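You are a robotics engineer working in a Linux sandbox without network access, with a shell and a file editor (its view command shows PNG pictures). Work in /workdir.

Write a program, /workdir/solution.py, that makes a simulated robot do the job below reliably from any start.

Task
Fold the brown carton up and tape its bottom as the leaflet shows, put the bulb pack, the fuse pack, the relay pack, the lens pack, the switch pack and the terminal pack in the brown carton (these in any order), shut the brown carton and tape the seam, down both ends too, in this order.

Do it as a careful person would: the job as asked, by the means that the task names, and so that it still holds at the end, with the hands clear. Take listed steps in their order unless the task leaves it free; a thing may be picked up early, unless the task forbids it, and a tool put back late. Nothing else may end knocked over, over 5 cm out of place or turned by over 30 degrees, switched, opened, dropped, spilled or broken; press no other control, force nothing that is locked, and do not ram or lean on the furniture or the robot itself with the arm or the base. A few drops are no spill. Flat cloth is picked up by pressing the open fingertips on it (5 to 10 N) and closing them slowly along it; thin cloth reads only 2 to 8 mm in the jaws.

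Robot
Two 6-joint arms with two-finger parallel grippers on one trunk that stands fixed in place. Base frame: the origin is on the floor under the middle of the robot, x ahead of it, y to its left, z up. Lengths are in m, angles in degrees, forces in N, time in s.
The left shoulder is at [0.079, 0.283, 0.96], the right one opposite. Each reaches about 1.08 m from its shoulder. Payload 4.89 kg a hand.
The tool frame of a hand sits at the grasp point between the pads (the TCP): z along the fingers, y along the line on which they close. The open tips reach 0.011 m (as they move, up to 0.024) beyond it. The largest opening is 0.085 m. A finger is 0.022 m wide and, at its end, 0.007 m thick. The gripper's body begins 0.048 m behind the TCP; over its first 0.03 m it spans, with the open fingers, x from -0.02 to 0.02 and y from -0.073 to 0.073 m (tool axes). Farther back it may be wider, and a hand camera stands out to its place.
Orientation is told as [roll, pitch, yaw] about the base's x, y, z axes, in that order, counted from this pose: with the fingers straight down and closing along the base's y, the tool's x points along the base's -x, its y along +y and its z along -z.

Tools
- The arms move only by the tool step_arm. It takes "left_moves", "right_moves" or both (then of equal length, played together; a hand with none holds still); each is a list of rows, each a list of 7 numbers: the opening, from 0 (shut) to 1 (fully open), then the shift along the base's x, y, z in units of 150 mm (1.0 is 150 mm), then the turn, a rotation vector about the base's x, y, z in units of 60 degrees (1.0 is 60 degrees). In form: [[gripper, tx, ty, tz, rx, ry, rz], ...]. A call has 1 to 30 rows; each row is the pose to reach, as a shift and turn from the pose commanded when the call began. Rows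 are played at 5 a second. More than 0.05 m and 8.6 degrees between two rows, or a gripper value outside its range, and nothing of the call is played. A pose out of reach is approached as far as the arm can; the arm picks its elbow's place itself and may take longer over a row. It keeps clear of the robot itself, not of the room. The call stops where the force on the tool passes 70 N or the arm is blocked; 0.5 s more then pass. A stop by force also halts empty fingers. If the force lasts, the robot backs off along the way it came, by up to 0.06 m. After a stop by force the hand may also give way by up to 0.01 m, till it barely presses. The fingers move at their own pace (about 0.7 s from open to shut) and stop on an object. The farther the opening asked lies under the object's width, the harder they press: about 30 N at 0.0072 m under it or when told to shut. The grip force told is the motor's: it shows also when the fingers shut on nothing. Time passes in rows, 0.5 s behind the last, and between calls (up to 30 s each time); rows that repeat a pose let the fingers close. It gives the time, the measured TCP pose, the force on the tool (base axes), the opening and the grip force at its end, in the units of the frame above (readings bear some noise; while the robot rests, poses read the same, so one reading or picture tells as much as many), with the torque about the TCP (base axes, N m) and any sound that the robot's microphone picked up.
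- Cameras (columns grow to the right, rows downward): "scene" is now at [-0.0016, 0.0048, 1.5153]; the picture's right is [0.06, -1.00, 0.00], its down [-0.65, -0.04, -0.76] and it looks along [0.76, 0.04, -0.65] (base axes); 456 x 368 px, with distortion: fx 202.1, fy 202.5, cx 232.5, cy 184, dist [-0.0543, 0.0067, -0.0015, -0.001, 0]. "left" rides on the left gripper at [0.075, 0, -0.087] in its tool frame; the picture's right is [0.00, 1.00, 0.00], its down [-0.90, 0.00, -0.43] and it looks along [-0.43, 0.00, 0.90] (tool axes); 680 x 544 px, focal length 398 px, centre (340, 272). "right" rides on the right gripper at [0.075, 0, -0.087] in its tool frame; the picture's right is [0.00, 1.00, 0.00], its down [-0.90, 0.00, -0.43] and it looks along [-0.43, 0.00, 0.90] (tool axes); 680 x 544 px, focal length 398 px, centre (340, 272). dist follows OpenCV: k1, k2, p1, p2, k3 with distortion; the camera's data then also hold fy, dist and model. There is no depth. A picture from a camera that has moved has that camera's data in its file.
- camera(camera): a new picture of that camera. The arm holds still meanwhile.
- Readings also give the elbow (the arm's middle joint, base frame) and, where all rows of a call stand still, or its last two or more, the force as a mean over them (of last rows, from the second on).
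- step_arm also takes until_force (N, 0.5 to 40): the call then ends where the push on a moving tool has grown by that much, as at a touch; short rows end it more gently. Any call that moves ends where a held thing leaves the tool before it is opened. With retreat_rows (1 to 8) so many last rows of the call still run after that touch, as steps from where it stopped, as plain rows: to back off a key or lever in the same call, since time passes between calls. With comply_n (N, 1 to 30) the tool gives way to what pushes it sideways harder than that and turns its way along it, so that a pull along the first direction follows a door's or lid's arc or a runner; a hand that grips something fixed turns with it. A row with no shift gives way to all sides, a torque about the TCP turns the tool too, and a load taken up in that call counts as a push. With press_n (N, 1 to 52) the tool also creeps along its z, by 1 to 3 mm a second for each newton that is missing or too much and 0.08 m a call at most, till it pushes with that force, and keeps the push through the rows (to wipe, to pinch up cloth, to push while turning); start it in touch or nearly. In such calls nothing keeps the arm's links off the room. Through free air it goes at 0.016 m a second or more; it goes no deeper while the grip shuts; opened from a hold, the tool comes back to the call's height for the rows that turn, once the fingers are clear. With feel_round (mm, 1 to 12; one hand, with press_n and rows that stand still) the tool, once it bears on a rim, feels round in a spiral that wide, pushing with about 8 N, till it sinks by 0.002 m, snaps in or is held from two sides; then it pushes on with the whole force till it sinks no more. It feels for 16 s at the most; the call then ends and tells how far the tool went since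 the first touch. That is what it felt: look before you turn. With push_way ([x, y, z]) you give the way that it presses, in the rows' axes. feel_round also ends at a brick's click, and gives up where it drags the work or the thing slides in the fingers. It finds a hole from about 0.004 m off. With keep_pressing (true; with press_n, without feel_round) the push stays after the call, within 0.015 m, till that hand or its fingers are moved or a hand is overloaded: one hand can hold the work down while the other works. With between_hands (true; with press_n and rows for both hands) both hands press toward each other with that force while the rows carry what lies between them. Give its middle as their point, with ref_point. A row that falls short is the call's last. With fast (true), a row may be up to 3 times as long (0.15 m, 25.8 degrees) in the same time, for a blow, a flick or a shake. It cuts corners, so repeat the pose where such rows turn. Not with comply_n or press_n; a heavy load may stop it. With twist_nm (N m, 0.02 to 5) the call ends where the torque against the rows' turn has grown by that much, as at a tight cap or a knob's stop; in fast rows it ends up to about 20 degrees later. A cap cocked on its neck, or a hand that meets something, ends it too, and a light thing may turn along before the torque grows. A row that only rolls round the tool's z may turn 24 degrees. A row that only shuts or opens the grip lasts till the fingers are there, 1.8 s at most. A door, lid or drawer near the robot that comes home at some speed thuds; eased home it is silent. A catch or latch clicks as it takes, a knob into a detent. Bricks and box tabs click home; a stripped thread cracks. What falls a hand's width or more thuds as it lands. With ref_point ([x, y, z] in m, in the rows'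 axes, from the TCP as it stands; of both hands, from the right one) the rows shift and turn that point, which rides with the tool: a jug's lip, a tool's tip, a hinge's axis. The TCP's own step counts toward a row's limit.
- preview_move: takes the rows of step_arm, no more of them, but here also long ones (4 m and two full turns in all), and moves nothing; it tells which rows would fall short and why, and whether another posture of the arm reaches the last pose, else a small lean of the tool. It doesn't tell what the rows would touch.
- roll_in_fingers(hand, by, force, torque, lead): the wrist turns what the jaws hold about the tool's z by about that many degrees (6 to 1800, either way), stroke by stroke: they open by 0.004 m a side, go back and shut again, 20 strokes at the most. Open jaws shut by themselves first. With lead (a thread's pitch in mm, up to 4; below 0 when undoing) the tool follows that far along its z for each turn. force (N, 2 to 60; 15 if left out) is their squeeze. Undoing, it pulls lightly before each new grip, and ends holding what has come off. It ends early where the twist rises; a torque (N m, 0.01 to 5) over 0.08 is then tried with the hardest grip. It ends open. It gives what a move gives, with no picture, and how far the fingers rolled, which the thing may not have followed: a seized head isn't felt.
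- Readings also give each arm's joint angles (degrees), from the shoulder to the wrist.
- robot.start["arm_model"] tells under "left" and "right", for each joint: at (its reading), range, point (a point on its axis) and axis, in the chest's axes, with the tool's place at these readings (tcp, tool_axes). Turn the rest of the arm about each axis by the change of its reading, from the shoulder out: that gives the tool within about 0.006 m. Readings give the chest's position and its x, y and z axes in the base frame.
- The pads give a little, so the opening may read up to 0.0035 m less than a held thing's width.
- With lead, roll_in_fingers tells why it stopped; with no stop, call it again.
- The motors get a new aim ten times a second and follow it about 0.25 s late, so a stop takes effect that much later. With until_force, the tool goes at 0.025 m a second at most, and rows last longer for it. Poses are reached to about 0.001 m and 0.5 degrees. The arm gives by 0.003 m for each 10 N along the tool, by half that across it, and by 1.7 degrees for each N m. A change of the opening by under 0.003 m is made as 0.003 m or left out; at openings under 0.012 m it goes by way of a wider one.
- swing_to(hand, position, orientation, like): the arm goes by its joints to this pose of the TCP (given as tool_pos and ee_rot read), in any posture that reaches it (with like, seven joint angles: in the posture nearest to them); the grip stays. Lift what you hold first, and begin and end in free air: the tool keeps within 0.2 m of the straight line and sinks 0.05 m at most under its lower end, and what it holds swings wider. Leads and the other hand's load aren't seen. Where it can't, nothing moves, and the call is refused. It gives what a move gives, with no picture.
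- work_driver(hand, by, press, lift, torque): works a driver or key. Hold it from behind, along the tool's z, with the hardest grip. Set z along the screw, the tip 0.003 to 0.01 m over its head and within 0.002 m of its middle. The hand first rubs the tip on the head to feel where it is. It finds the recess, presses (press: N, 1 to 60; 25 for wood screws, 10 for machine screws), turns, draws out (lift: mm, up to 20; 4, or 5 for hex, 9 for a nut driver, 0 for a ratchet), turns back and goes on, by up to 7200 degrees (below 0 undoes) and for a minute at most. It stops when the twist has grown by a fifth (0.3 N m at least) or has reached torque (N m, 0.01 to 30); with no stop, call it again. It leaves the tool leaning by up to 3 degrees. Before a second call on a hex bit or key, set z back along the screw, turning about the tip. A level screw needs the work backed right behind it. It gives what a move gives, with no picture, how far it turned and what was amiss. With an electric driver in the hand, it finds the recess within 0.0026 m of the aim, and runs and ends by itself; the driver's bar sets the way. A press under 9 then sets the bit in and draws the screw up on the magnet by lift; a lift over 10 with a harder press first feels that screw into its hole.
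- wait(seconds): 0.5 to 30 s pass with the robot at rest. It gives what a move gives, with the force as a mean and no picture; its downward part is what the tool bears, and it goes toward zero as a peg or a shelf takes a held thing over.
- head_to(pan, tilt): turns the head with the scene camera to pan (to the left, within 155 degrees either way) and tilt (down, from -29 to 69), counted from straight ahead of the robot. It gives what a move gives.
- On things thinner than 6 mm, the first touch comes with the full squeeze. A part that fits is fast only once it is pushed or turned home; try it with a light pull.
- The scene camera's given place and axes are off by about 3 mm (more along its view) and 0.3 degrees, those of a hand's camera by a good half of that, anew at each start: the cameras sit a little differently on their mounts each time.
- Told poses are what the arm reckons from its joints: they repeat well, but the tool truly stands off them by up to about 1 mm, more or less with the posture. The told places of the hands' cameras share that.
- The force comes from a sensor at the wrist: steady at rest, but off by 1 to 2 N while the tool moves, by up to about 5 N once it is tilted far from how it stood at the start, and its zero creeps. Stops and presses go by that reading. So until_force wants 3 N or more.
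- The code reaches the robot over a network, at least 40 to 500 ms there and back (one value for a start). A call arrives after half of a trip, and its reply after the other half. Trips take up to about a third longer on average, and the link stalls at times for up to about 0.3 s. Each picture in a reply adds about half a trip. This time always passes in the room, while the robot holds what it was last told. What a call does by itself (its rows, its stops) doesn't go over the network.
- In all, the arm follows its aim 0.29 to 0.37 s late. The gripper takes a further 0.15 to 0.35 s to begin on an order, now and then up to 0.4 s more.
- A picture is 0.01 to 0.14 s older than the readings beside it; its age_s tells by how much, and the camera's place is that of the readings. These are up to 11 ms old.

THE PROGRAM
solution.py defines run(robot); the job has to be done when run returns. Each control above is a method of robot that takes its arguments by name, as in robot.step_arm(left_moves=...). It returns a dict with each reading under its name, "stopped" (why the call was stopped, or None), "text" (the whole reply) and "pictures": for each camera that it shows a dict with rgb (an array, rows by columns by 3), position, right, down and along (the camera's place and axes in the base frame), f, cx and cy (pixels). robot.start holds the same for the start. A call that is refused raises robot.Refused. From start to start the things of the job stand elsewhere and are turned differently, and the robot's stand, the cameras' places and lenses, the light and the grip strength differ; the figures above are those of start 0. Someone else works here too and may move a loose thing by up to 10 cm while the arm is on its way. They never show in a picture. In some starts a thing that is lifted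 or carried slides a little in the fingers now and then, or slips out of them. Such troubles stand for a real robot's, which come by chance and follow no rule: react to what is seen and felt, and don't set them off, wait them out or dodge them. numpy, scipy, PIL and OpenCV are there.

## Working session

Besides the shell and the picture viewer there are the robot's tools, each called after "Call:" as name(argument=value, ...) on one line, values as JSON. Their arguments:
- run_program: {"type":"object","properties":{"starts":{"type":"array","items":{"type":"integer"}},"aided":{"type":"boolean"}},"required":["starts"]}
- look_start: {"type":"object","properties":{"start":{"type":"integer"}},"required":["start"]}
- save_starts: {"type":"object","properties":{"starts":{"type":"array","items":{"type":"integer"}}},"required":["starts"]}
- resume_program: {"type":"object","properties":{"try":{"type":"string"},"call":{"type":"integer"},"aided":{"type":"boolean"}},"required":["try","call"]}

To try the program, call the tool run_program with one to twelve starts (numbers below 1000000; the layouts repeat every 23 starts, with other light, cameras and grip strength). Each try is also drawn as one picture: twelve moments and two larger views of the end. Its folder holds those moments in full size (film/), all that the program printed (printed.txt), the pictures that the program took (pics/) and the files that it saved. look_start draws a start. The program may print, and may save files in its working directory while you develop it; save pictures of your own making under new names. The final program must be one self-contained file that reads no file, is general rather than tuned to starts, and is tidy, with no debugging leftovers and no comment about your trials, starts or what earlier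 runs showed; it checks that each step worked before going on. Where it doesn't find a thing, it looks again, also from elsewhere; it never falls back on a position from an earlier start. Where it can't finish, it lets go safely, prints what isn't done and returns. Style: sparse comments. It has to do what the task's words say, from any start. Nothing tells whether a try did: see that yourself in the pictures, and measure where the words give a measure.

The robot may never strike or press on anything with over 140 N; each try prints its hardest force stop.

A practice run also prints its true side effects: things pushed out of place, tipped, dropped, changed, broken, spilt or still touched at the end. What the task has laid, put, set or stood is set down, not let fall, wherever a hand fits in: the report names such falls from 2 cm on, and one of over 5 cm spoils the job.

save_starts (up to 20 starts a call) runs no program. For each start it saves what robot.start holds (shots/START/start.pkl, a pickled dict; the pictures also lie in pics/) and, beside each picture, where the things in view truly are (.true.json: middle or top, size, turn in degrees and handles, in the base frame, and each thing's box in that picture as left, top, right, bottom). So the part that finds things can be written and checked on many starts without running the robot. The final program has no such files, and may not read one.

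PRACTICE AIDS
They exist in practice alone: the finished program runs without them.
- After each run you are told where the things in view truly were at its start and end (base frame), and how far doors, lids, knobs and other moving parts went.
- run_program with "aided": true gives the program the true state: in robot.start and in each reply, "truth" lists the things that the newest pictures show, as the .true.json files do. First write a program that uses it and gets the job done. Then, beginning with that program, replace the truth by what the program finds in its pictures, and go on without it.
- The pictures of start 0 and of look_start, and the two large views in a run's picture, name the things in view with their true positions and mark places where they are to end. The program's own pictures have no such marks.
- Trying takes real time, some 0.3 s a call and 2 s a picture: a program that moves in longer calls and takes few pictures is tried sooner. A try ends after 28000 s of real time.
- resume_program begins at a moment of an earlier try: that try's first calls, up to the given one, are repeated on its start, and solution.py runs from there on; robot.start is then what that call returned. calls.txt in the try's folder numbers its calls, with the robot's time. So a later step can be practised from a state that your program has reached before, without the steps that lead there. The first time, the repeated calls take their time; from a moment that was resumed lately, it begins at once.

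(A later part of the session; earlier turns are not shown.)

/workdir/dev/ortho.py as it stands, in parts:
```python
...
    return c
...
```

```bash
cd /workdir; ls; ls dev runs; cat dev/base.py; cat dev/dbg.py
```

```text
dev
pics
runs
shots
solution.py
start0
tools_dump.py
dev:
base.py
dbg.py
e1.py
e10.py
e2.py
e3.py
e4.py
e5.py
e6.py
e7.py
e8.py
e9.py
kin.py
mont.py
ortho.py

runs:
002_start1
003_start0
004_start0
005_start0
006_start0
007_start0
008_start0
009_start0
010_start0
011_start0
012_start0
import math
import re
import numpy as np
import cv2
from scipy.spatial.transform import Rotation as Rot

DOWN = np.diag([-1.0, 1.0, -1.0])
EX, EY, EZ = np.eye(3)


def vec(*a):
    return np.array(a, float)


def unit(v):
    return np.asarray(v, float) / np.linalg.norm(v)


def turn(axis, deg):
    return Rot.from_rotvec(unit(axis) * math.radians(deg)).as_matrix()


def rpy(r, p, y):
    return Rot.from_euler('xyz', [r, p, y], degrees=True).as_matrix() @ DOWN


def to_rpy(R):
    return Rot.from_matrix(R @ DOWN.T).as_euler('xyz', degrees=True)


def frame(z, y):
    z = unit(z)
    y = unit(np.asarray(y, float) - z * np.dot(y, z))
    return np.column_stack([np.cross(y, z), y, z])


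def rotvec(R):
    return Rot.from_matrix(R).as_rotvec()


class Bot:
    def __init__(s, robot):
        s.r = robot
        s.last = robot.start
        s.cmd = {h: s.pose(h) for h in ('left', 'right')}
        s.grip = {h: min(1.0, robot.start[h + '_gripper_width'] / 0.085) for h in ('left', 'right')}

    def pose(s, h):
        return np.array(s.last[h + '_tool_pos'], float), rpy(*s.last[h + '_ee_rot'])

    def force(s, h):
        return np.array(s.last[h + '_force'], float)

    def path(s, h, way, step, ang):
        p0, R0 = s.cmd[h]
        g0 = s.grip[h]
        out = []
        for w in way:
            p1 = p0 if w[0] is None else np.array(w[0], float)
            R1 = R0 if len(w) < 2 or w[1] is None else w[1]
            g1 = g0 if len(w) < 3 or w[2] is None else w[2]
            rv = rotvec(R1 @ R0.T)
            n = max(1, math.ceil(np.linalg.norm(p1 - p0) / step - 1e-6), math.ceil(math.degrees(np.linalg.norm(rv)) / ang - 1e-6))
            for i in range(1, n + 1):
                out.append((p0 + (p1 - p0) * i / n, Rot.from_rotvec(rv * i / n).as_matrix() @ R0, g1))
            p0, R0, g0 = p1, R1, g1
        return out

    def play(s, paths, **kw):
        n = max(len(v) for v in paths.values())
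        paths = {h: v + [v[-1]] * (n - len(v)) for h, v in paths.items()}
        a = 0
        while a < n:
            args = {}
            for h, v in paths.items():
                p0, R0 = s.cmd[h]
                args[h + '_moves'] = [[float(g)] + [float(x) for x in (p - p0) / 0.15] + [float(x) for x in np.degrees(rotvec(R @ R0.T)) / 60] for p, R, g in v[a:a + 30]]
            s.last = s.r.step_arm(**args, **kw)
            why = s.last['stopped']
            for h, v in paths.items():
                p, R, g = v[a:a + 30][-1]
                s.cmd[h], s.grip[h] = (p, R), g
            if not why and any(np.linalg.norm(s.pose(h)[0] - s.cmd[h][0]) > 0.012 for h in paths):
                print('SHORT', [l for l in s.last['text'].split('\n') if not re.match(r'(left|right)_(ee|for|mom|grip|elb)|chest|head|clock', l)])
            if why or 'press_n' in kw:
                for h in s.cmd:
                    if h in paths or why:
                        s.cmd[h] = s.pose(h)
            if why and 'left the tool' in why:
                print('LEFT TOOL', why)
                a += max(1, int(re.search(r'row (\d+)', why).group(1)) - 1)
                continue
            if why:
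                break
            a += 30
        return s.last

    def go(s, h, *way, step=0.04, ang=8, **kw):
        return s.play({h: s.path(h, way, step, ang)}, **kw)

    def both(s, left, right, step=0.04, ang=8, **kw):
        return s.play({'left': s.path('left', left, step, ang), 'right': s.path('right', right, step, ang)}, **kw)

    def look(s, cam):
        r = s.r.camera(camera=cam)
        s.shot = r
        return r['pictures'][cam]


def reach(g):
    return -0.032 + math.sqrt(0.0568 ** 2 - (g * 0.0425 - 0.0054) ** 2)


def sin(d):
    return math.sin(math.radians(d))


def cos(d):
    return math.cos(math.radians(d))


TABLE = 0.72
LONG, SHORT, WALL, FLAP, CARD = 0.21, 0.15, 0.096, 0.076, 0.0036


SIDE = {'left': 1, 'right': -1}
LIMITS = np.array([[-170, 170], [-95, 112], [2, 164], [-66, 273], [-170, 170], [-175, 175]])


def joints(h, p, R, flip=False):
    """Joint angles and link points (elbow up) for a tool pose, or None out of reach."""
    k = SIDE[h]
    base = vec(0.06, 0.42 * k, 0.96)
    wrist = p - 0.242 * R[:, 2]
    d = wrist - base
    r = math.hypot(d[0], d[1])
    if r < 0.14:
        return None
    head = math.atan2(d[1], d[0]) + k * math.asin(0.134 / r)
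    fwd, n = vec(math.cos(head), math.sin(head), 0), vec(-math.sin(head), math.cos(head), 0)
    f = unit(np.cross(R[:, 2], n)) * (-1 if flip else 1)
    w1 = wrist - 0.1 * f
    x, z = (w1 - base) @ fwd, w1[2] - base[2]
    c = (x * x + z * z - 0.425 ** 2 - 0.392 ** 2) / (2 * 0.425 * 0.392)
    if abs(c) > 1:
        return None
    bend = math.acos(c)
    lift = math.atan2(x, z) - math.atan2(0.392 * math.sin(bend), 0.425 + 0.392 * c)
    q4 = (math.degrees(lift + bend + math.atan2(f[2], f @ fwd)) + 76) % 360 - 76
    q5 = math.degrees(math.atan2(R[:, 2] @ np.cross(n, f), -k * (R[:, 2] @ n)))
    q6 = -k * math.degrees(math.atan2(f @ R[:, 1], -(f @ R[:, 0])))
    q = vec(-k * math.degrees(head), math.degrees(lift), math.degrees(bend), q4, q5, q6)
    elbow = base + 0.425 * (fwd * math.sin(lift) + EZ * math.cos(lift))
    return q, dict(base=base, n=n * k, elbow=elbow, w1=w1, wrist=wrist)


def things(b, cam='scene'):
    b.look(cam)
    return {t['name'].replace('brown carton ', ''): t for t in b.shot.get('truth', [])}


def show(b, tag, cam='scene'):
    T = things(b, cam)
    c = T.get('brown carton')
    s = ' '.join('%s=%s' % (''.join(w[0] for w in n.split()), t['now']) for n, t in sorted(T.items()) if 'now' in t)
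    print(tag, '|', c and (c['centre'], c['yaw'], c['tilt']), s, [(n, t) for n, t in T.items() if 'tape' in n and 'gun' not in n] or '')
    return T


def state(b, tag=''):
    r = b.last
    print(tag, 't%.0f' % r['clock'], ' '.join('%s p%s F%s w%.4f' % (h[0].upper(), np.round(r[h + '_tool_pos'], 4).tolist(), r[h + '_force'], r[h + '_gripper_width']) for h in ('left', 'right')), r['stopped'] or '')
```

```bash
cd /workdir; cat dev/e9.py; cat dev/ortho.py; cat dev/mont.py
```

```text
def flat(T):
    c = vec(*T['brown carton']['centre']); c[2] = 0.72
    ax = [t for n, t in T.items() if n.endswith('wall')][0]
    y = math.radians(T['brown carton']['yaw'])
    u = -vec(math.cos(y), math.sin(y), 0)
    return c, u, np.cross(EZ, u)


def run(robot):
    b = Bot(robot)
    edge = 0.68
    T = {t['name']: t for t in robot.start['truth']}
    c, u, a = flat(T)
    P = lambda U, A, Z: c + u * U + a * A + EZ * Z
    R = frame(-EZ, u)
    b.go('right', (P(-0.075, 0, 0.1), R, 1), (P(-0.075, 0, 0.03), R, 1))
    b.go('right', (P(-0.075, 0, 0.0), R, 1), step=0.003, until_force=5)
    z = b.cmd['right'][0][2] - 0.72 - 0.005
    b.go('right', (P(-0.075, 0, z), R, 1))
    c = vec(edge + 0.075, -0.07, 0.72); u = EY.copy(); a = -EX
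    R = frame(-EZ, u)
    b.go('right', (P(-0.075, 0, z), R, 1), step=0.01, ang=2); state(b, 'drag')
    b.go('right', (P(-0.075, 0, 0.12), R, 1))
    T = show(b, 'dragged', 'right')
    c, u, a = flat(T)
    tau, gl, gr = 20, 0.85, 0.3
    RL = frame(-EZ * cos(tau) - u * sin(tau), -a)
    def left_at(th, pre):
        n = u * sin(th) + EZ * cos(th)
        corner = P(0.105, 0, CARD) + 0.009 * (-u * cos(th) + EZ * sin(th)) + n * (CARD + max(0, 0.022 * sin(th - tau)) - pre)
        return corner - 0.011 * (u * cos(tau) - EZ * sin(tau)) - RL[:, 2] * reach(gl)
    def RRf(deg):
        z = -EZ * sin(deg) - a * cos(deg)
        return frame(z, np.cross(z, -u))
    def tcpR(tip, R): return tip - R[:, 2] * reach(gr) - R[:, 1] * np.sign(-R[2, 1]) * gr * 0.0425
    RR = RRf(35); U = -0.08
    b.both([(left_at(2, -0.08), RL, gl), (left_at(2, -0.01), RL, gl)], [(tcpR(P(U, 0.15, 0.1), RR), RR, gr), (tcpR(P(U, 0.133, 0.0065), RR), RR, gr)])
    b.go('left', (left_at(2, 0.008),), step=0.004); state(b, 'press')
    b.go('right', *[(tcpR(P(U, A, Z), RR),) for A, Z in ((0.120, 0.0065), (0.116, 0.011), (0.105, 0.012), (0.098, 0.016), (0.098, 0.026))], step=0.003); state(b, 'scoop')
    show(b, 'scoop', 'right')
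    def right_at(th, pitch):
        R = RRf(pitch)
        crease = P(U + SHORT * (1 - cos(th)), 0.048, CARD * 1.5 + SHORT * sin(th))
        return crease - R[:, 2] * (0.076 - 0.028 + reach(0)), R
    b.go('right', (*right_at(8, 20), 0.15), step=0.004, ang=3); state(b, 'pre')
    b.go('right', (None, None, 0), (None,), (None,)); state(b, 'pinch')
    show(b, 'pinch', 'right')
    for ths in ((12, 16, 20, 25, 30), (35, 40, 45, 50), (55, 60, 65, 70, 75, 80)):
        b.both([(left_at(th, max(0.001, 0.008 - th * 0.00015)),) for th in ths], [right_at(th + 1, max(0, 20 - (th - 8) * 0.4)) for th in ths], step=0.008); state(b, 'arc %d' % ths[-1]); print(b.last['right_moment'])
        show(b, 'arc', 'right')
    ths = (70, 60, 50, 45, 40)
    b.both([(left_at(th, 0),) for th in ths], [right_at(th, 0) for th in ths], step=0.008); state(b, 'back')
    b.go('left', (b.cmd['left'][0] + u * 0.02 + EZ * 0.03,), (b.cmd['left'][0] + u * 0.05 + EZ * 0.15,)); state(b, 'left off')
    show(b, 'left off', 'right')
    b.go('right', (None, None, 0.6), (None,), (None,)); state(b, 'open')
    show(b, 'open', 'right')
    b.go('right', (b.cmd['right'][0] - EZ * 0.01,), (b.cmd['right'][0] + a * 0.07 - EZ * 0.01,), step=0.02)
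    T = show(b, 'released', 'right')
    th = 180 - T['back wall']['now']
    c, u, a = flat(T)
    def grips(th, lift=0.0, back=0.0, s=0.075):
        d = -u * cos(th) + EZ * sin(th); n = u * sin(th) + EZ * cos(th)
        R = frame(-a, n)
        o = a * (0.048 + 0.076 - 0.03 + reach(0) + back) + EZ * lift
        return (P(0.105, 0, CARD) + d * s + n * CARD / 2 + o, R), (P(-0.105, 0, CARD) + d * s - n * CARD / 2 + o, R)
    L, R_ = grips(th, back=0.08)
    b.go('right', (*R_, 0.4))
    b.go('left', (L[0] + EZ * 0.1 + a * 0.05, L[1], 0.4), (*L, 0.4))
    L, R_ = grips(th)
    b.both([L], [R_], step=0.015); state(b, 'in')
    b.both([(None, None, 0)] * 4, [(None, None, 0)] * 4); state(b, 'pinch')
    show(b, 'pinch', 'scene')
    def to(th0, th1):
        G = [grips(t, lift=0.02) for t in np.linspace(th0, th1, int(abs(th1 - th0) / 5) + 2)]
        b.both([g[0] for g in G], [g[1] for g in G], step=0.01)
        state(b, 'at %d' % th1); print('    ', b.last['left_moment'], b.last['right_moment'])
    for t in (60, 90, 110, 90, 70, 90, 130, 110, 90, 70):
        to(th, t); th = t
        if t in (110, 130): show(b, 'at', 'scene')
import json,sys,numpy as np,cv2
from PIL import Image
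def load(f):
    c=json.load(open(f.replace('.png','.json')))
    c={k:(np.array(v) if isinstance(v,list) else v) for k,v in c.items()}
    c['rgb']=np.array(Image.open(f).convert('RGB'))
    return c
def proj(c,P):
    d=np.asarray(P)-c['position']; z=d@c['along']; x=(d@c['right'])/z; y=(d@c['down'])/z
    if 'dist' in c:
        k1,k2,p1,p2,k3=c['dist']; r=x*x+y*y; g=1+r*(k1+r*(k2+r*k3))
        x,y=x*g+2*p1*x*y+p2*(r+2*x*x),y*g+p1*(r+2*y*y)+2*p2*x*y
    return np.stack([c['cx']+c['f']*x,c['cy']+c.get('fy',c['f'])*y],-1)
def ray(c,u,v):
    d=c['along']+c['right']*(u-c['cx'])/c['f']+c['down']*(v-c['cy'])/c['f']
    return d/np.linalg.norm(d)
def tri(obs):
    A=np.zeros((3,3));b=np.zeros(3)
    for c,u,v in obs:
        d=ray(c,u,v);M=np.eye(3)-np.outer(d,d);A+=M;b+=M@c['position']
    return np.linalg.solve(A,b)
def ortho(c,x0,x1,y0,y1,z,res,grid=0.01):
    X,Y=np.meshgrid(np.arange(x0,x1,res),np.arange(y0,y1,res),indexing='ij')
    uv=proj(c,np.stack([X,Y,np.full_like(X,z)],-1)).astype(np.float32)
    im=cv2.remap(c['rgb'],uv[...,0],uv[...,1],cv2.INTER_CUBIC)
    if grid:
        o=im.copy()
        for x in np.arange(np.ceil(x0/grid)*grid,x1,grid):
            i=int(round((x-x0)/res)); cv2.line(o,(0,i),(im.shape[1],i),(0,255,255),1); cv2.putText(im,'%.2f'%x,(0,i),0,0.4,(255,255,255),1)
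        for y in np.arange(np.ceil(y0/grid)*grid,y1,grid):
            i=int(round((y-y0)/res)); cv2.line(o,(i,0),(i,im.shape[0]),(0,255,255),1); cv2.putText(im,'%.2f'%y,(i-18,12+12*(int(round(y/grid))%2)),0,0.4,(255,255,255),1)
        im=cv2.addWeighted(im,0.8,o,0.2,0)
    return im
import sys,glob
from PIL import Image, ImageDraw
# mont.py out cols scale files...
out,cols,sc=sys.argv[1],int(sys.argv[2]),float(sys.argv[3])
fs=sys.argv[4:]
ims=[Image.open(f).convert('RGB') for f in fs]
w=int(680*sc);h=int(544*sc)
rows=(len(ims)+cols-1)//cols
M=Image.new('RGB',(w*cols,h*rows))
for i,(im,f) in enumerate(zip(ims,fs)):
    k=min(w/im.width,h/im.height)
    im=im.resize((int(im.width*k),int(im.height*k)),Image.LANCZOS)
    ImageDraw.Draw(im).text((3,3),'/'.join(f.split('/')[-3:]).replace('/pics',''),fill=(255,255,0))
    M.paste(im,((i%cols)*w,(i//cols)*h))
M.save(out)
```

View /workdir/start0/pics/000_scene.png

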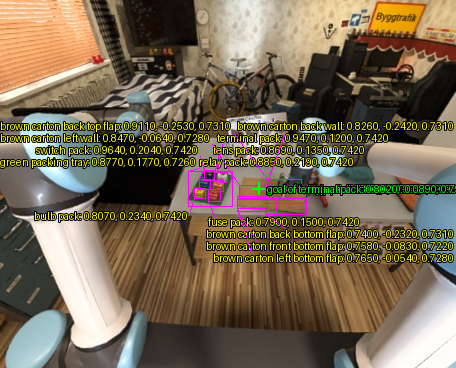

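```bash
cd /workdir; cat dev/e10.py; cat runs/012_start0/printed.txt | head -50; ls runs/012_start0 runs/012_start0/pics runs/002_start1 runs/002_start1/pics; python3 -c "
import json
for t in json.load(open('shots/0/pics/000_scene.true.json')): print(t)
" 2>/dev/null | head -40 || ls shots/0/pics
```

```text
def flat(T):
    c = vec(*T['brown carton']['centre']); c[2] = 0.72
    ax = [t for n, t in T.items() if n.endswith('wall')][0]
    y = math.radians(T['brown carton']['yaw'])
    u = -vec(math.cos(y), math.sin(y), 0)
    return c, u, np.cross(EZ, u)


def run(robot):
    b = Bot(robot)
    P = lambda U, A, Z: c + u * U + a * A + EZ * Z
    print(b.last['text'])
    T = show(b, 'released', 'right')
    th = 180 - T['back wall']['now']
    c, u, a = flat(T)
    def grips(th, lift=0.0, back=0.0, s=0.075):
        d = -u * cos(th) + EZ * sin(th); n = u * sin(th) + EZ * cos(th)
        R = frame(-a, n)
        o = a * (0.048 + 0.076 - 0.03 + reach(0) + back) + EZ * lift
        return (P(0.105, 0, CARD) + d * s + n * CARD / 2 + o, R), (P(-0.105, 0, CARD) + d * s - n * CARD / 2 + o, R)
    L, R_ = grips(th, back=0.08)
    b.go('right', (*R_, 0.4))
    print(R_, b.last['text'])
clock: 43.7
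left_tool_pos: [0.7657, 0.078, 0.9064]
left_ee_rot: [0.0, -20.2, -91.1]
left_force: [0.6, -0.1, -0.4]
left_moment: [0.02, 0.04, -0.02]
left_gripper_width: 0.0723
left_gripper_force: 0.2
left_joint angles: [9.8, 41.2, 0.0, 71.6, 116.0, 70.0, -80.7]
left_elbow: [0.335, 0.3649, 1.28]
right_tool_pos: [0.5713, -0.114, 0.812]
right_ee_rot: [-89.9, 0.0, 88.9]
right_force: [-1.0, -1.9, -3.9]
right_moment: [-0.1, -0.65, 0.31]
right_gripper_width: 0.0512
right_gripper_force: 0.0
right_joint angles: [30.0, 70.2, 0.0, 111.5, 271.5, 121.1, -89.9]
right_elbow: [0.4028, -0.2141, 1.1039]
right joints allow a turn about the tool's z of: [260.0, -80.0]
chest position: [0.0, -0.0, 0.9602]
chest axes: [[1.0, 0.0, 0.0], [0.0, 1.0, 0.0], [0.0, 0.0, 1.0]]
head pan, tilt: [3.3, 40.7]
released | ([0.771, -0.073, 0.722], -91.0, 0) bbf=-3.2 bw=152.7 fbf=0.1 lbf=0.0 ltf=-0.6 lw=27.3 rbf=-0.0 
SHORT ['left_tool_pos: [0.7658, 0.0779, 0.9064]', 'left_joint angles: [9.8, 41.2, 0.0, 71.6, 116.0, 70.0, -80.7]', 'right_tool_pos: [0.5728, -0.1277, 0.8051]', 'right_joint angles: [28.3, 70.9, 0.0, 112.5, 272.6, 119.6, -70.6]', 'right hand out of reach, approached as far as the arm can: row 3 (row 3: joint 4 at its end (1 is at the shoulder); short by 0.005 m and 4.0 degrees)', "right joints allow a turn about the tool's z of: [240.0, -100.0]"]
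(array([ 0.56947746, -0.24198054,  0.75639921]), array([[ 0.01550851,  0.00800454,  0.9998477 ],
       [ 0.88848189,  0.4585797 , -0.01745241],
       [-0.45864955,  0.88861723, -0.        ]])) clock: 45.2
left_tool_pos: [0.7658, 0.0779, 0.9064]
left_ee_rot: [0.0, -20.2, -91.1]
left_force: [0.8, -0.1, -0.5]
left_moment: [0.02, 0.06, -0.04]
left_gripper_width: 0.0723
left_gripper_force: 0.0
left_joint angles: [9.8, 41.2, 0.0, 71.6, 116.0, 70.0, -80.7]
left_elbow: [0.335, 0.3649, 1.28]
right_tool_pos: [0.5728, -0.1277, 0.8051]
right_ee_rot: [-89.3, -19.1, 88.4]
right_force: [-1.1, -2.0, -3.7]
right_moment: [-0.1, -0.62, 0.35]
right_gripper_width: 0.0339
right_gripper_force: 0.0
right_joint angles: [28.3, 70.9, 0.0, 112.5, 272.6, 119.6, -70.6]
right_elbow: [0.4101, -0.2239, 1.099]
right hand out of reach, approached as far as the arm can: row 3 (row 3: joint 4 at its end (1 is at the shoulder); short by 0.005 m and 4.0 degrees)
right joints allow a turn about the tool's z of: [240.0, -100.0]
chest position: [0.0, -0.0, 0.9602]
chest axes: [[1.0, 0.0, 0.0], [0.0, 1.0, 0.0], [0.0, 0.0, 1.0]]
head pan, tilt: [3.3, 40.7]
runs/002_start1:
pics

runs/002_start1/pics:
000_left.json
000_left.png
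000_right.json
000_right.png
000_scene.json
000_scene.png

runs/012_start0:
calls.txt
film
film.png
pics
printed.txt
solution.py

runs/012_start0/pics:
034_right.json
034_right.png
time_s
things
```

```bash
cd /workdir; python3 -c "
import json
for f in ['scene','left','right']:
  print(f)
  for t in json.load(open('shots/0/pics/000_%s.true.json'%f))['things']: print(t)
" | cut -c1-330 | head -36; cat runs/011_start0/calls.txt | cut -c1-100
```

```text
scene
{'name': 'brown carton', 'centre': [0.843, -0.094, 0.722], 'size': [0.21, 0.096, 0.004], 'yaw': -97.0, 'tilt': 0, 'foot_top_z': [0.72, 0.723]}
{'name': 'bulb pack', 'centre': [0.807, 0.234, 0.742], 'size': [0.052, 0.042, 0.036], 'yaw': -99.0, 'tilt': 0, 'foot_top_z': [0.724, 0.76], 'box': [194, 188, 205, 198]}
{'name': 'brown carton inside', 'top': [0.802, -0.089, 0.798], 'size': [0.198, 0.138], 'yaw': -97.0}
{'name': 'fuse pack', 'centre': [0.79, 0.15, 0.742], 'size': [0.052, 0.042, 0.036], 'yaw': -104.0, 'tilt': 0, 'foot_top_z': [0.724, 0.76], 'box': [208, 189, 220, 201]}
{'name': 'relay pack', 'centre': [0.885, 0.219, 0.742], 'size': [0.052, 0.042, 0.036], 'yaw': -100.0, 'tilt': 0, 'foot_top_z': [0.724, 0.76], 'box': [199, 179, 210, 189]}
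{'name': 'lens pack', 'centre': [0.869, 0.135, 0.742], 'size': [0.052, 0.042, 0.036], 'yaw': -97.0, 'tilt': 0, 'foot_top_z': [0.724, 0.76], 'box': [213, 180, 223, 191]}
{'name': 'switch pack', 'centre': [0.964, 0.204, 0.742], 'size': [0.052, 0.042, 0.036], 'yaw': -103.0, 'tilt': 0, 'foot_top_z': [0.724, 0.76], 'box': [204, 170, 214, 180]}
{'name': 'terminal pack', 'centre': [0.947, 0.12, 0.742], 'size': [0.052, 0.042, 0.036], 'yaw': -101.0, 'tilt': 0, 'foot_top_z': [0.724, 0.76], 'box': [217, 172, 227, 182]}
{'name': 'brown carton back bottom flap', 'centre': [0.74, -0.232, 0.731], 'handles': [[0.706, -0.263, 0.731]], 'moves': 'turns', 'axis': [-0.12, -0.99, 0.0], 'pivot': [0.778, -0.237, 0.731], 'now': 0.0, 'shut_open': [90.0, 0.0], 'box': [265, 198, 306, 214]}
{'name': 'brown carton right bottom flap', 'centre': [0.74, -0.263, 0.724], 'handles': [[0.714, -0.235, 0.724]], 'moves': 'turns', 'axis': [0.12, 0.99, -0.03], 'pivot': [0.778, -0.267, 0.724], 'now': -0.0, 'shut_open': [90.0, 0.0]}
{'name': 'brown carton front bottom flap', 'centre': [0.758, -0.083, 0.722], 'handles': [[0.732, -0.046, 0.722]], 'moves': 'turns', 'axis': [0.12, 0.99, 0.0], 'pivot': [0.796, -0.088, 0.722], 'now': 0.0, 'shut_open': [90.0, 0.0], 'box': [237, 199, 276, 211]}
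{'name': 'brown carton left bottom flap', 'centre': [0.765, -0.054, 0.728], 'handles': [[0.733, -0.074, 0.729]], 'moves': 'turns', 'axis': [-0.12, -0.99, 0.03], 'pivot': [0.803, -0.058, 0.728], 'now': 0.0, 'shut_open': [90.0, 0.0], 'box': [237, 196, 265, 208]}
{'name': 'brown carton back wall', 'centre': [0.826, -0.242, 0.731], 'moves': 'turns', 'axis': [-0.99, 0.12, 0.0], 'pivot': [0.813, -0.347, 0.729], 'now': 178.0, 'shut_open': [90.0, 0.0], 'box': [265, 187, 305, 203]}
{'name': 'green packing tray', 'centre': [0.877, 0.177, 0.726], 'size': [0.19, 0.26, 0.012], 'yaw': -101.0, 'tilt': 0, 'foot_top_z': [0.72, 0.732], 'box': [188, 171, 232, 206]}
{'name': 'brown carton left wall', 'centre': [0.847, -0.064, 0.728], 'moves': 'turns', 'axis': [-0.99, 0.12, 0.0], 'pivot': [0.838, -0.138, 0.729], 'now': 2.0, 'shut_open': [90.0, 0.0], 'box': [239, 185, 266, 198]}
{'name': 'brown carton back top flap', 'centre': [0.911, -0.253, 0.731], 'handles': [[0.941, -0.256, 0.731]], 'moves': 'turns', 'axis': [0.12, 0.99, 0.0], 'pivot': [0.873, -0.248, 0.731], 'now': 0.0, 'shut_open': [90.0, 0.0], 'box': [267, 179, 301, 190]}
left
{'name': 'brown carton', 'centre': [0.843, -0.094, 0.722], 'size': [0.21, 0.096, 0.004], 'yaw': -97.0, 'tilt': 0, 'foot_top_z': [0.72, 0.723], 'box': [0, 294, 17, 353]}
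{'name': 'bulb pack', 'centre': [0.807, 0.234, 0.742], 'size': [0.052, 0.042, 0.036], 'yaw': -99.0, 'tilt': 0, 'foot_top_z': [0.724, 0.76], 'box': [164, 253, 230, 314]}
{'name': 'brown carton inside', 'top': [0.802, -0.089, 0.798], 'size': [0.198, 0.138], 'yaw': -97.0}
{'name': 'fuse pack', 'centre': [0.79, 0.15, 0.742], 'size': [0.052, 0.042, 0.036], 'yaw': -104.0, 'tilt': 0, 'foot_top_z': [0.724, 0.76], 'box': [69, 236, 145, 301]}
{'name': 'relay pack', 'centre': [0.885, 0.219, 0.742], 'size': [0.052, 0.042, 0.036], 'yaw': -100.0, 'tilt': 0, 'foot_top_z': [0.724, 0.76], 'box': [164, 320, 225, 378]}
{'name': 'lens pack', 'centre': [0.869, 0.135, 0.742], 'size': [0.052, 0.042, 0.036], 'yaw': -97.0, 'tilt': 0, 'foot_top_z': [0.724, 0.76], 'box': [74, 308, 147, 365]}
{'name': 'switch pack', 'centre': [0.964, 0.204, 0.742], 'size': [0.052, 0.042, 0.036], 'yaw': -103.0, 'tilt': 0, 'foot_top_z': [0.724, 0.76], 'box': [189, 382, 221, 433]}
{'name': 'terminal pack', 'centre': [0.947, 0.12, 0.742], 'size': [0.052, 0.042, 0.036], 'yaw': -101.0, 'tilt': 0, 'foot_top_z': [0.724, 0.76], 'box': [82, 366, 132, 418]}
{'name': 'brown carton back bottom flap', 'centre': [0.74, -0.232, 0.731], 'handles': [[0.706, -0.263, 0.731]], 'moves': 'turns', 'axis': [-0.12, -0.99, 0.0], 'pivot': [0.778, -0.237, 0.731], 'now': 0.0, 'shut_open': [90.0, 0.0]}
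{'name': 'brown carton right bottom flap', 'centre': [0.74, -0.263, 0.724], 'handles': [[0.714, -0.235, 0.724]], 'moves': 'turns', 'axis': [0.12, 0.99, -0.03], 'pivot': [0.778, -0.267, 0.724], 'now': -0.0, 'shut_open': [90.0, 0.0]}
{'name': 'brown carton front bottom flap', 'centre': [0.758, -0.083, 0.722], 'handles': [[0.732, -0.046, 0.722]], 'moves': 'turns', 'axis': [0.12, 0.99, 0.0], 'pivot': [0.796, -0.088, 0.722], 'now': 0.0, 'shut_open': [90.0, 0.0]}
{'name': 'brown carton left bottom flap', 'centre': [0.765, -0.054, 0.728], 'handles': [[0.733, -0.074, 0.729]], 'moves': 'turns', 'axis': [-0.12, -0.99, 0.03], 'pivot': [0.803, -0.058, 0.728], 'now': 0.0, 'shut_open': [90.0, 0.0]}
{'name': 'brown carton back wall', 'centre': [0.826, -0.242, 0.731], 'moves': 'turns', 'axis': [-0.99, 0.12, 0.0], 'pivot': [0.813, -0.347, 0.729], 'now': 178.0, 'shut_open': [90.0, 0.0]}
{'name': 'green packing tray', 'centre': [0.877, 0.177, 0.726], 'size': [0.19, 0.26, 0.012], 'yaw': -101.0, 'tilt': 0, 'foot_top_z': [0.72, 0.732], 'box': [55, 205, 259, 434]}
{'name': 'brown carton left wall', 'centre': [0.847, -0.064, 0.728], 'moves': 'turns', 'axis': [-0.99, 0.12, 0.0], 'pivot': [0.838, -0.138, 0.729], 'now': 2.0, 'shut_open': [90.0, 0.0], 'box': [0, 305, 13, 352]}
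{'name': 'brown carton back top flap', 'centre': [0.911, -0.253, 0.731], 'handles': [[0.941, -0.256, 0.731]], 'moves': 'turns', 'axis': [0.12, 0.99, 0.0], 'pivot': [0.873, -0.248, 0.731], 'now': 0.0, 'shut_open': [90.0, 0.0]}
right
{'name': 'brown carton', 'centre': [0.843, -0.094, 0.722], 'size': [0.21, 0.096, 0.004], 'yaw': -97.0, 'tilt': 0, 'foot_top_z': [0.72, 0.723]}
1 2.8 s step_arm
2 4.3 s step_arm
3 5.2 s step_arm
4 7.8 s step_arm
5 9.2 s step_arm
6 9.3 s camera
7 13.5 s step_arm
8 15.3 s step_arm
9 19.9 s step_arm
10 20.0 s camera
11 21.9 s step_arm
12 23.6 s step_arm
13 23.8 s camera
14 25.7 s step_arm
15 27.2 s step_arm
16 27.4 s camera
17 29.8 s step_arm
18 29.9 s camera
19 33.2 s step_arm
20 33.3 s camera
21 37.4 s step_arm
22 39.1 s step_arm
23 39.3 s camera
24 41.7 s step_arm
25 41.8 s camera
26 43.7 s step_arm
27 43.8 s camera
28 45.2 s step_arm
29 48.8 s step_arm
30 50.8 s step_arm
31 53.0 s step_arm
32 53.1 s camera
33 55.8 s step_arm
34 58.1 s step_arm
35 61.0 s step_arm
36 61.2 s camera
37 63.2 s step_arm
38 65.2 s step_arm
39 67.2 s step_arm
40 69.9 s step_arm
41 70.0 s camera
42 72.1 s step_arm
43 72.2 s camera
44 74.3 s step_arm
45 76.3 s step_arm
```

View /workdir/runs/012_start0/film.png

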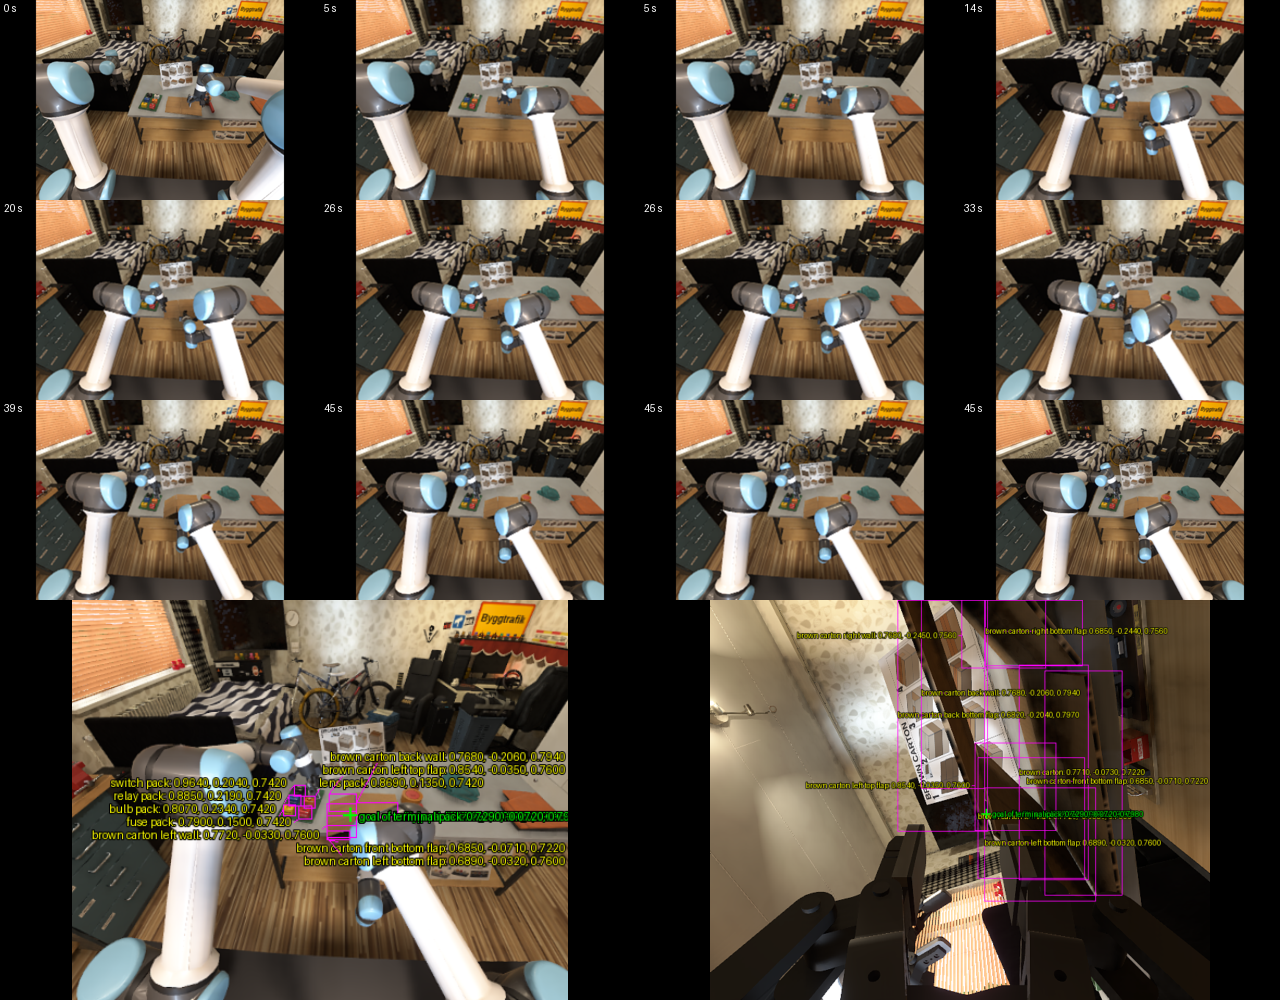

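```bash
cd /workdir; ls pics runs/003_start0/pics | head -60; cat dev/e1.py; python3 -c "
import json
for f in ['right']:
  for t in json.load(open('shots/0/pics/000_%s.true.json'%f))['things']:
    if 'carton' not in t['name']: print(t)
"
```

```text
pics:
leaf.png
m.png
m2.png
scenes.png

runs/003_start0/pics:
000_left.json
000_left.png
000_right.json
000_right.png
000_scene.json
000_scene.png
003_right.json
003_right.png
005_right.json
005_right.png
008_right.json
008_right.png
011_right.json
011_right.png

def run(robot):
    b = Bot(robot)
    r = b.go('right', ((0.70, -0.15, 1.05), rpy(0, 0, 0)))
    print(r['text']); print(r.keys(), r['pictures'].keys())
    r = b.go('right', ((0.85, -0.12, 0.98), rpy(0, -35, 0)))
    print(r['text'])
    b.look('right')
    print(b.shot['text'])
    print(b.shot.get('truth'))
    r = b.go('right', ((0.93, -0.12, 0.93), rpy(0, -40, 0)))
    b.look('right')
    r = b.go('right', ((0.80, -0.45, 0.95), rpy(0, 20, 0)))
    b.look('right')
    print(b.shot.get('truth'))
    r = b.go('right', ((0.80, -0.15, 1.0), rpy(0, 20, 0)))
    b.look('right')
    print(b.shot.get('truth'))
    print(robot.head_to(pan=-10, tilt=45)['text'])
    print(dir(robot))
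{'name': 'bulb pack', 'centre': [0.807, 0.234, 0.742], 'size': [0.052, 0.042, 0.036], 'yaw': -99.0, 'tilt': 0, 'foot_top_z': [0.724, 0.76]}
{'name': 'fuse pack', 'centre': [0.79, 0.15, 0.742], 'size': [0.052, 0.042, 0.036], 'yaw': -104.0, 'tilt': 0, 'foot_top_z': [0.724, 0.76], 'box': [646, 359, 680, 415]}
{'name': 'relay pack', 'centre': [0.885, 0.219, 0.742], 'size': [0.052, 0.042, 0.036], 'yaw': -100.0, 'tilt': 0, 'foot_top_z': [0.724, 0.76]}
{'name': 'lens pack', 'centre': [0.869, 0.135, 0.742], 'size': [0.052, 0.042, 0.036], 'yaw': -97.0, 'tilt': 0, 'foot_top_z': [0.724, 0.76], 'box': [621, 417, 680, 455]}
{'name': 'switch pack', 'centre': [0.964, 0.204, 0.742], 'size': [0.052, 0.042, 0.036], 'yaw': -103.0, 'tilt': 0, 'foot_top_z': [0.724, 0.76]}
{'name': 'terminal pack', 'centre': [0.947, 0.12, 0.742], 'size': [0.052, 0.042, 0.036], 'yaw': -101.0, 'tilt': 0, 'foot_top_z': [0.724, 0.76]}
{'name': 'green packing tray', 'centre': [0.877, 0.177, 0.726], 'size': [0.19, 0.26, 0.012], 'yaw': -101.0, 'tilt': 0, 'foot_top_z': [0.72, 0.732], 'box': [601, 332, 680, 431]}
```

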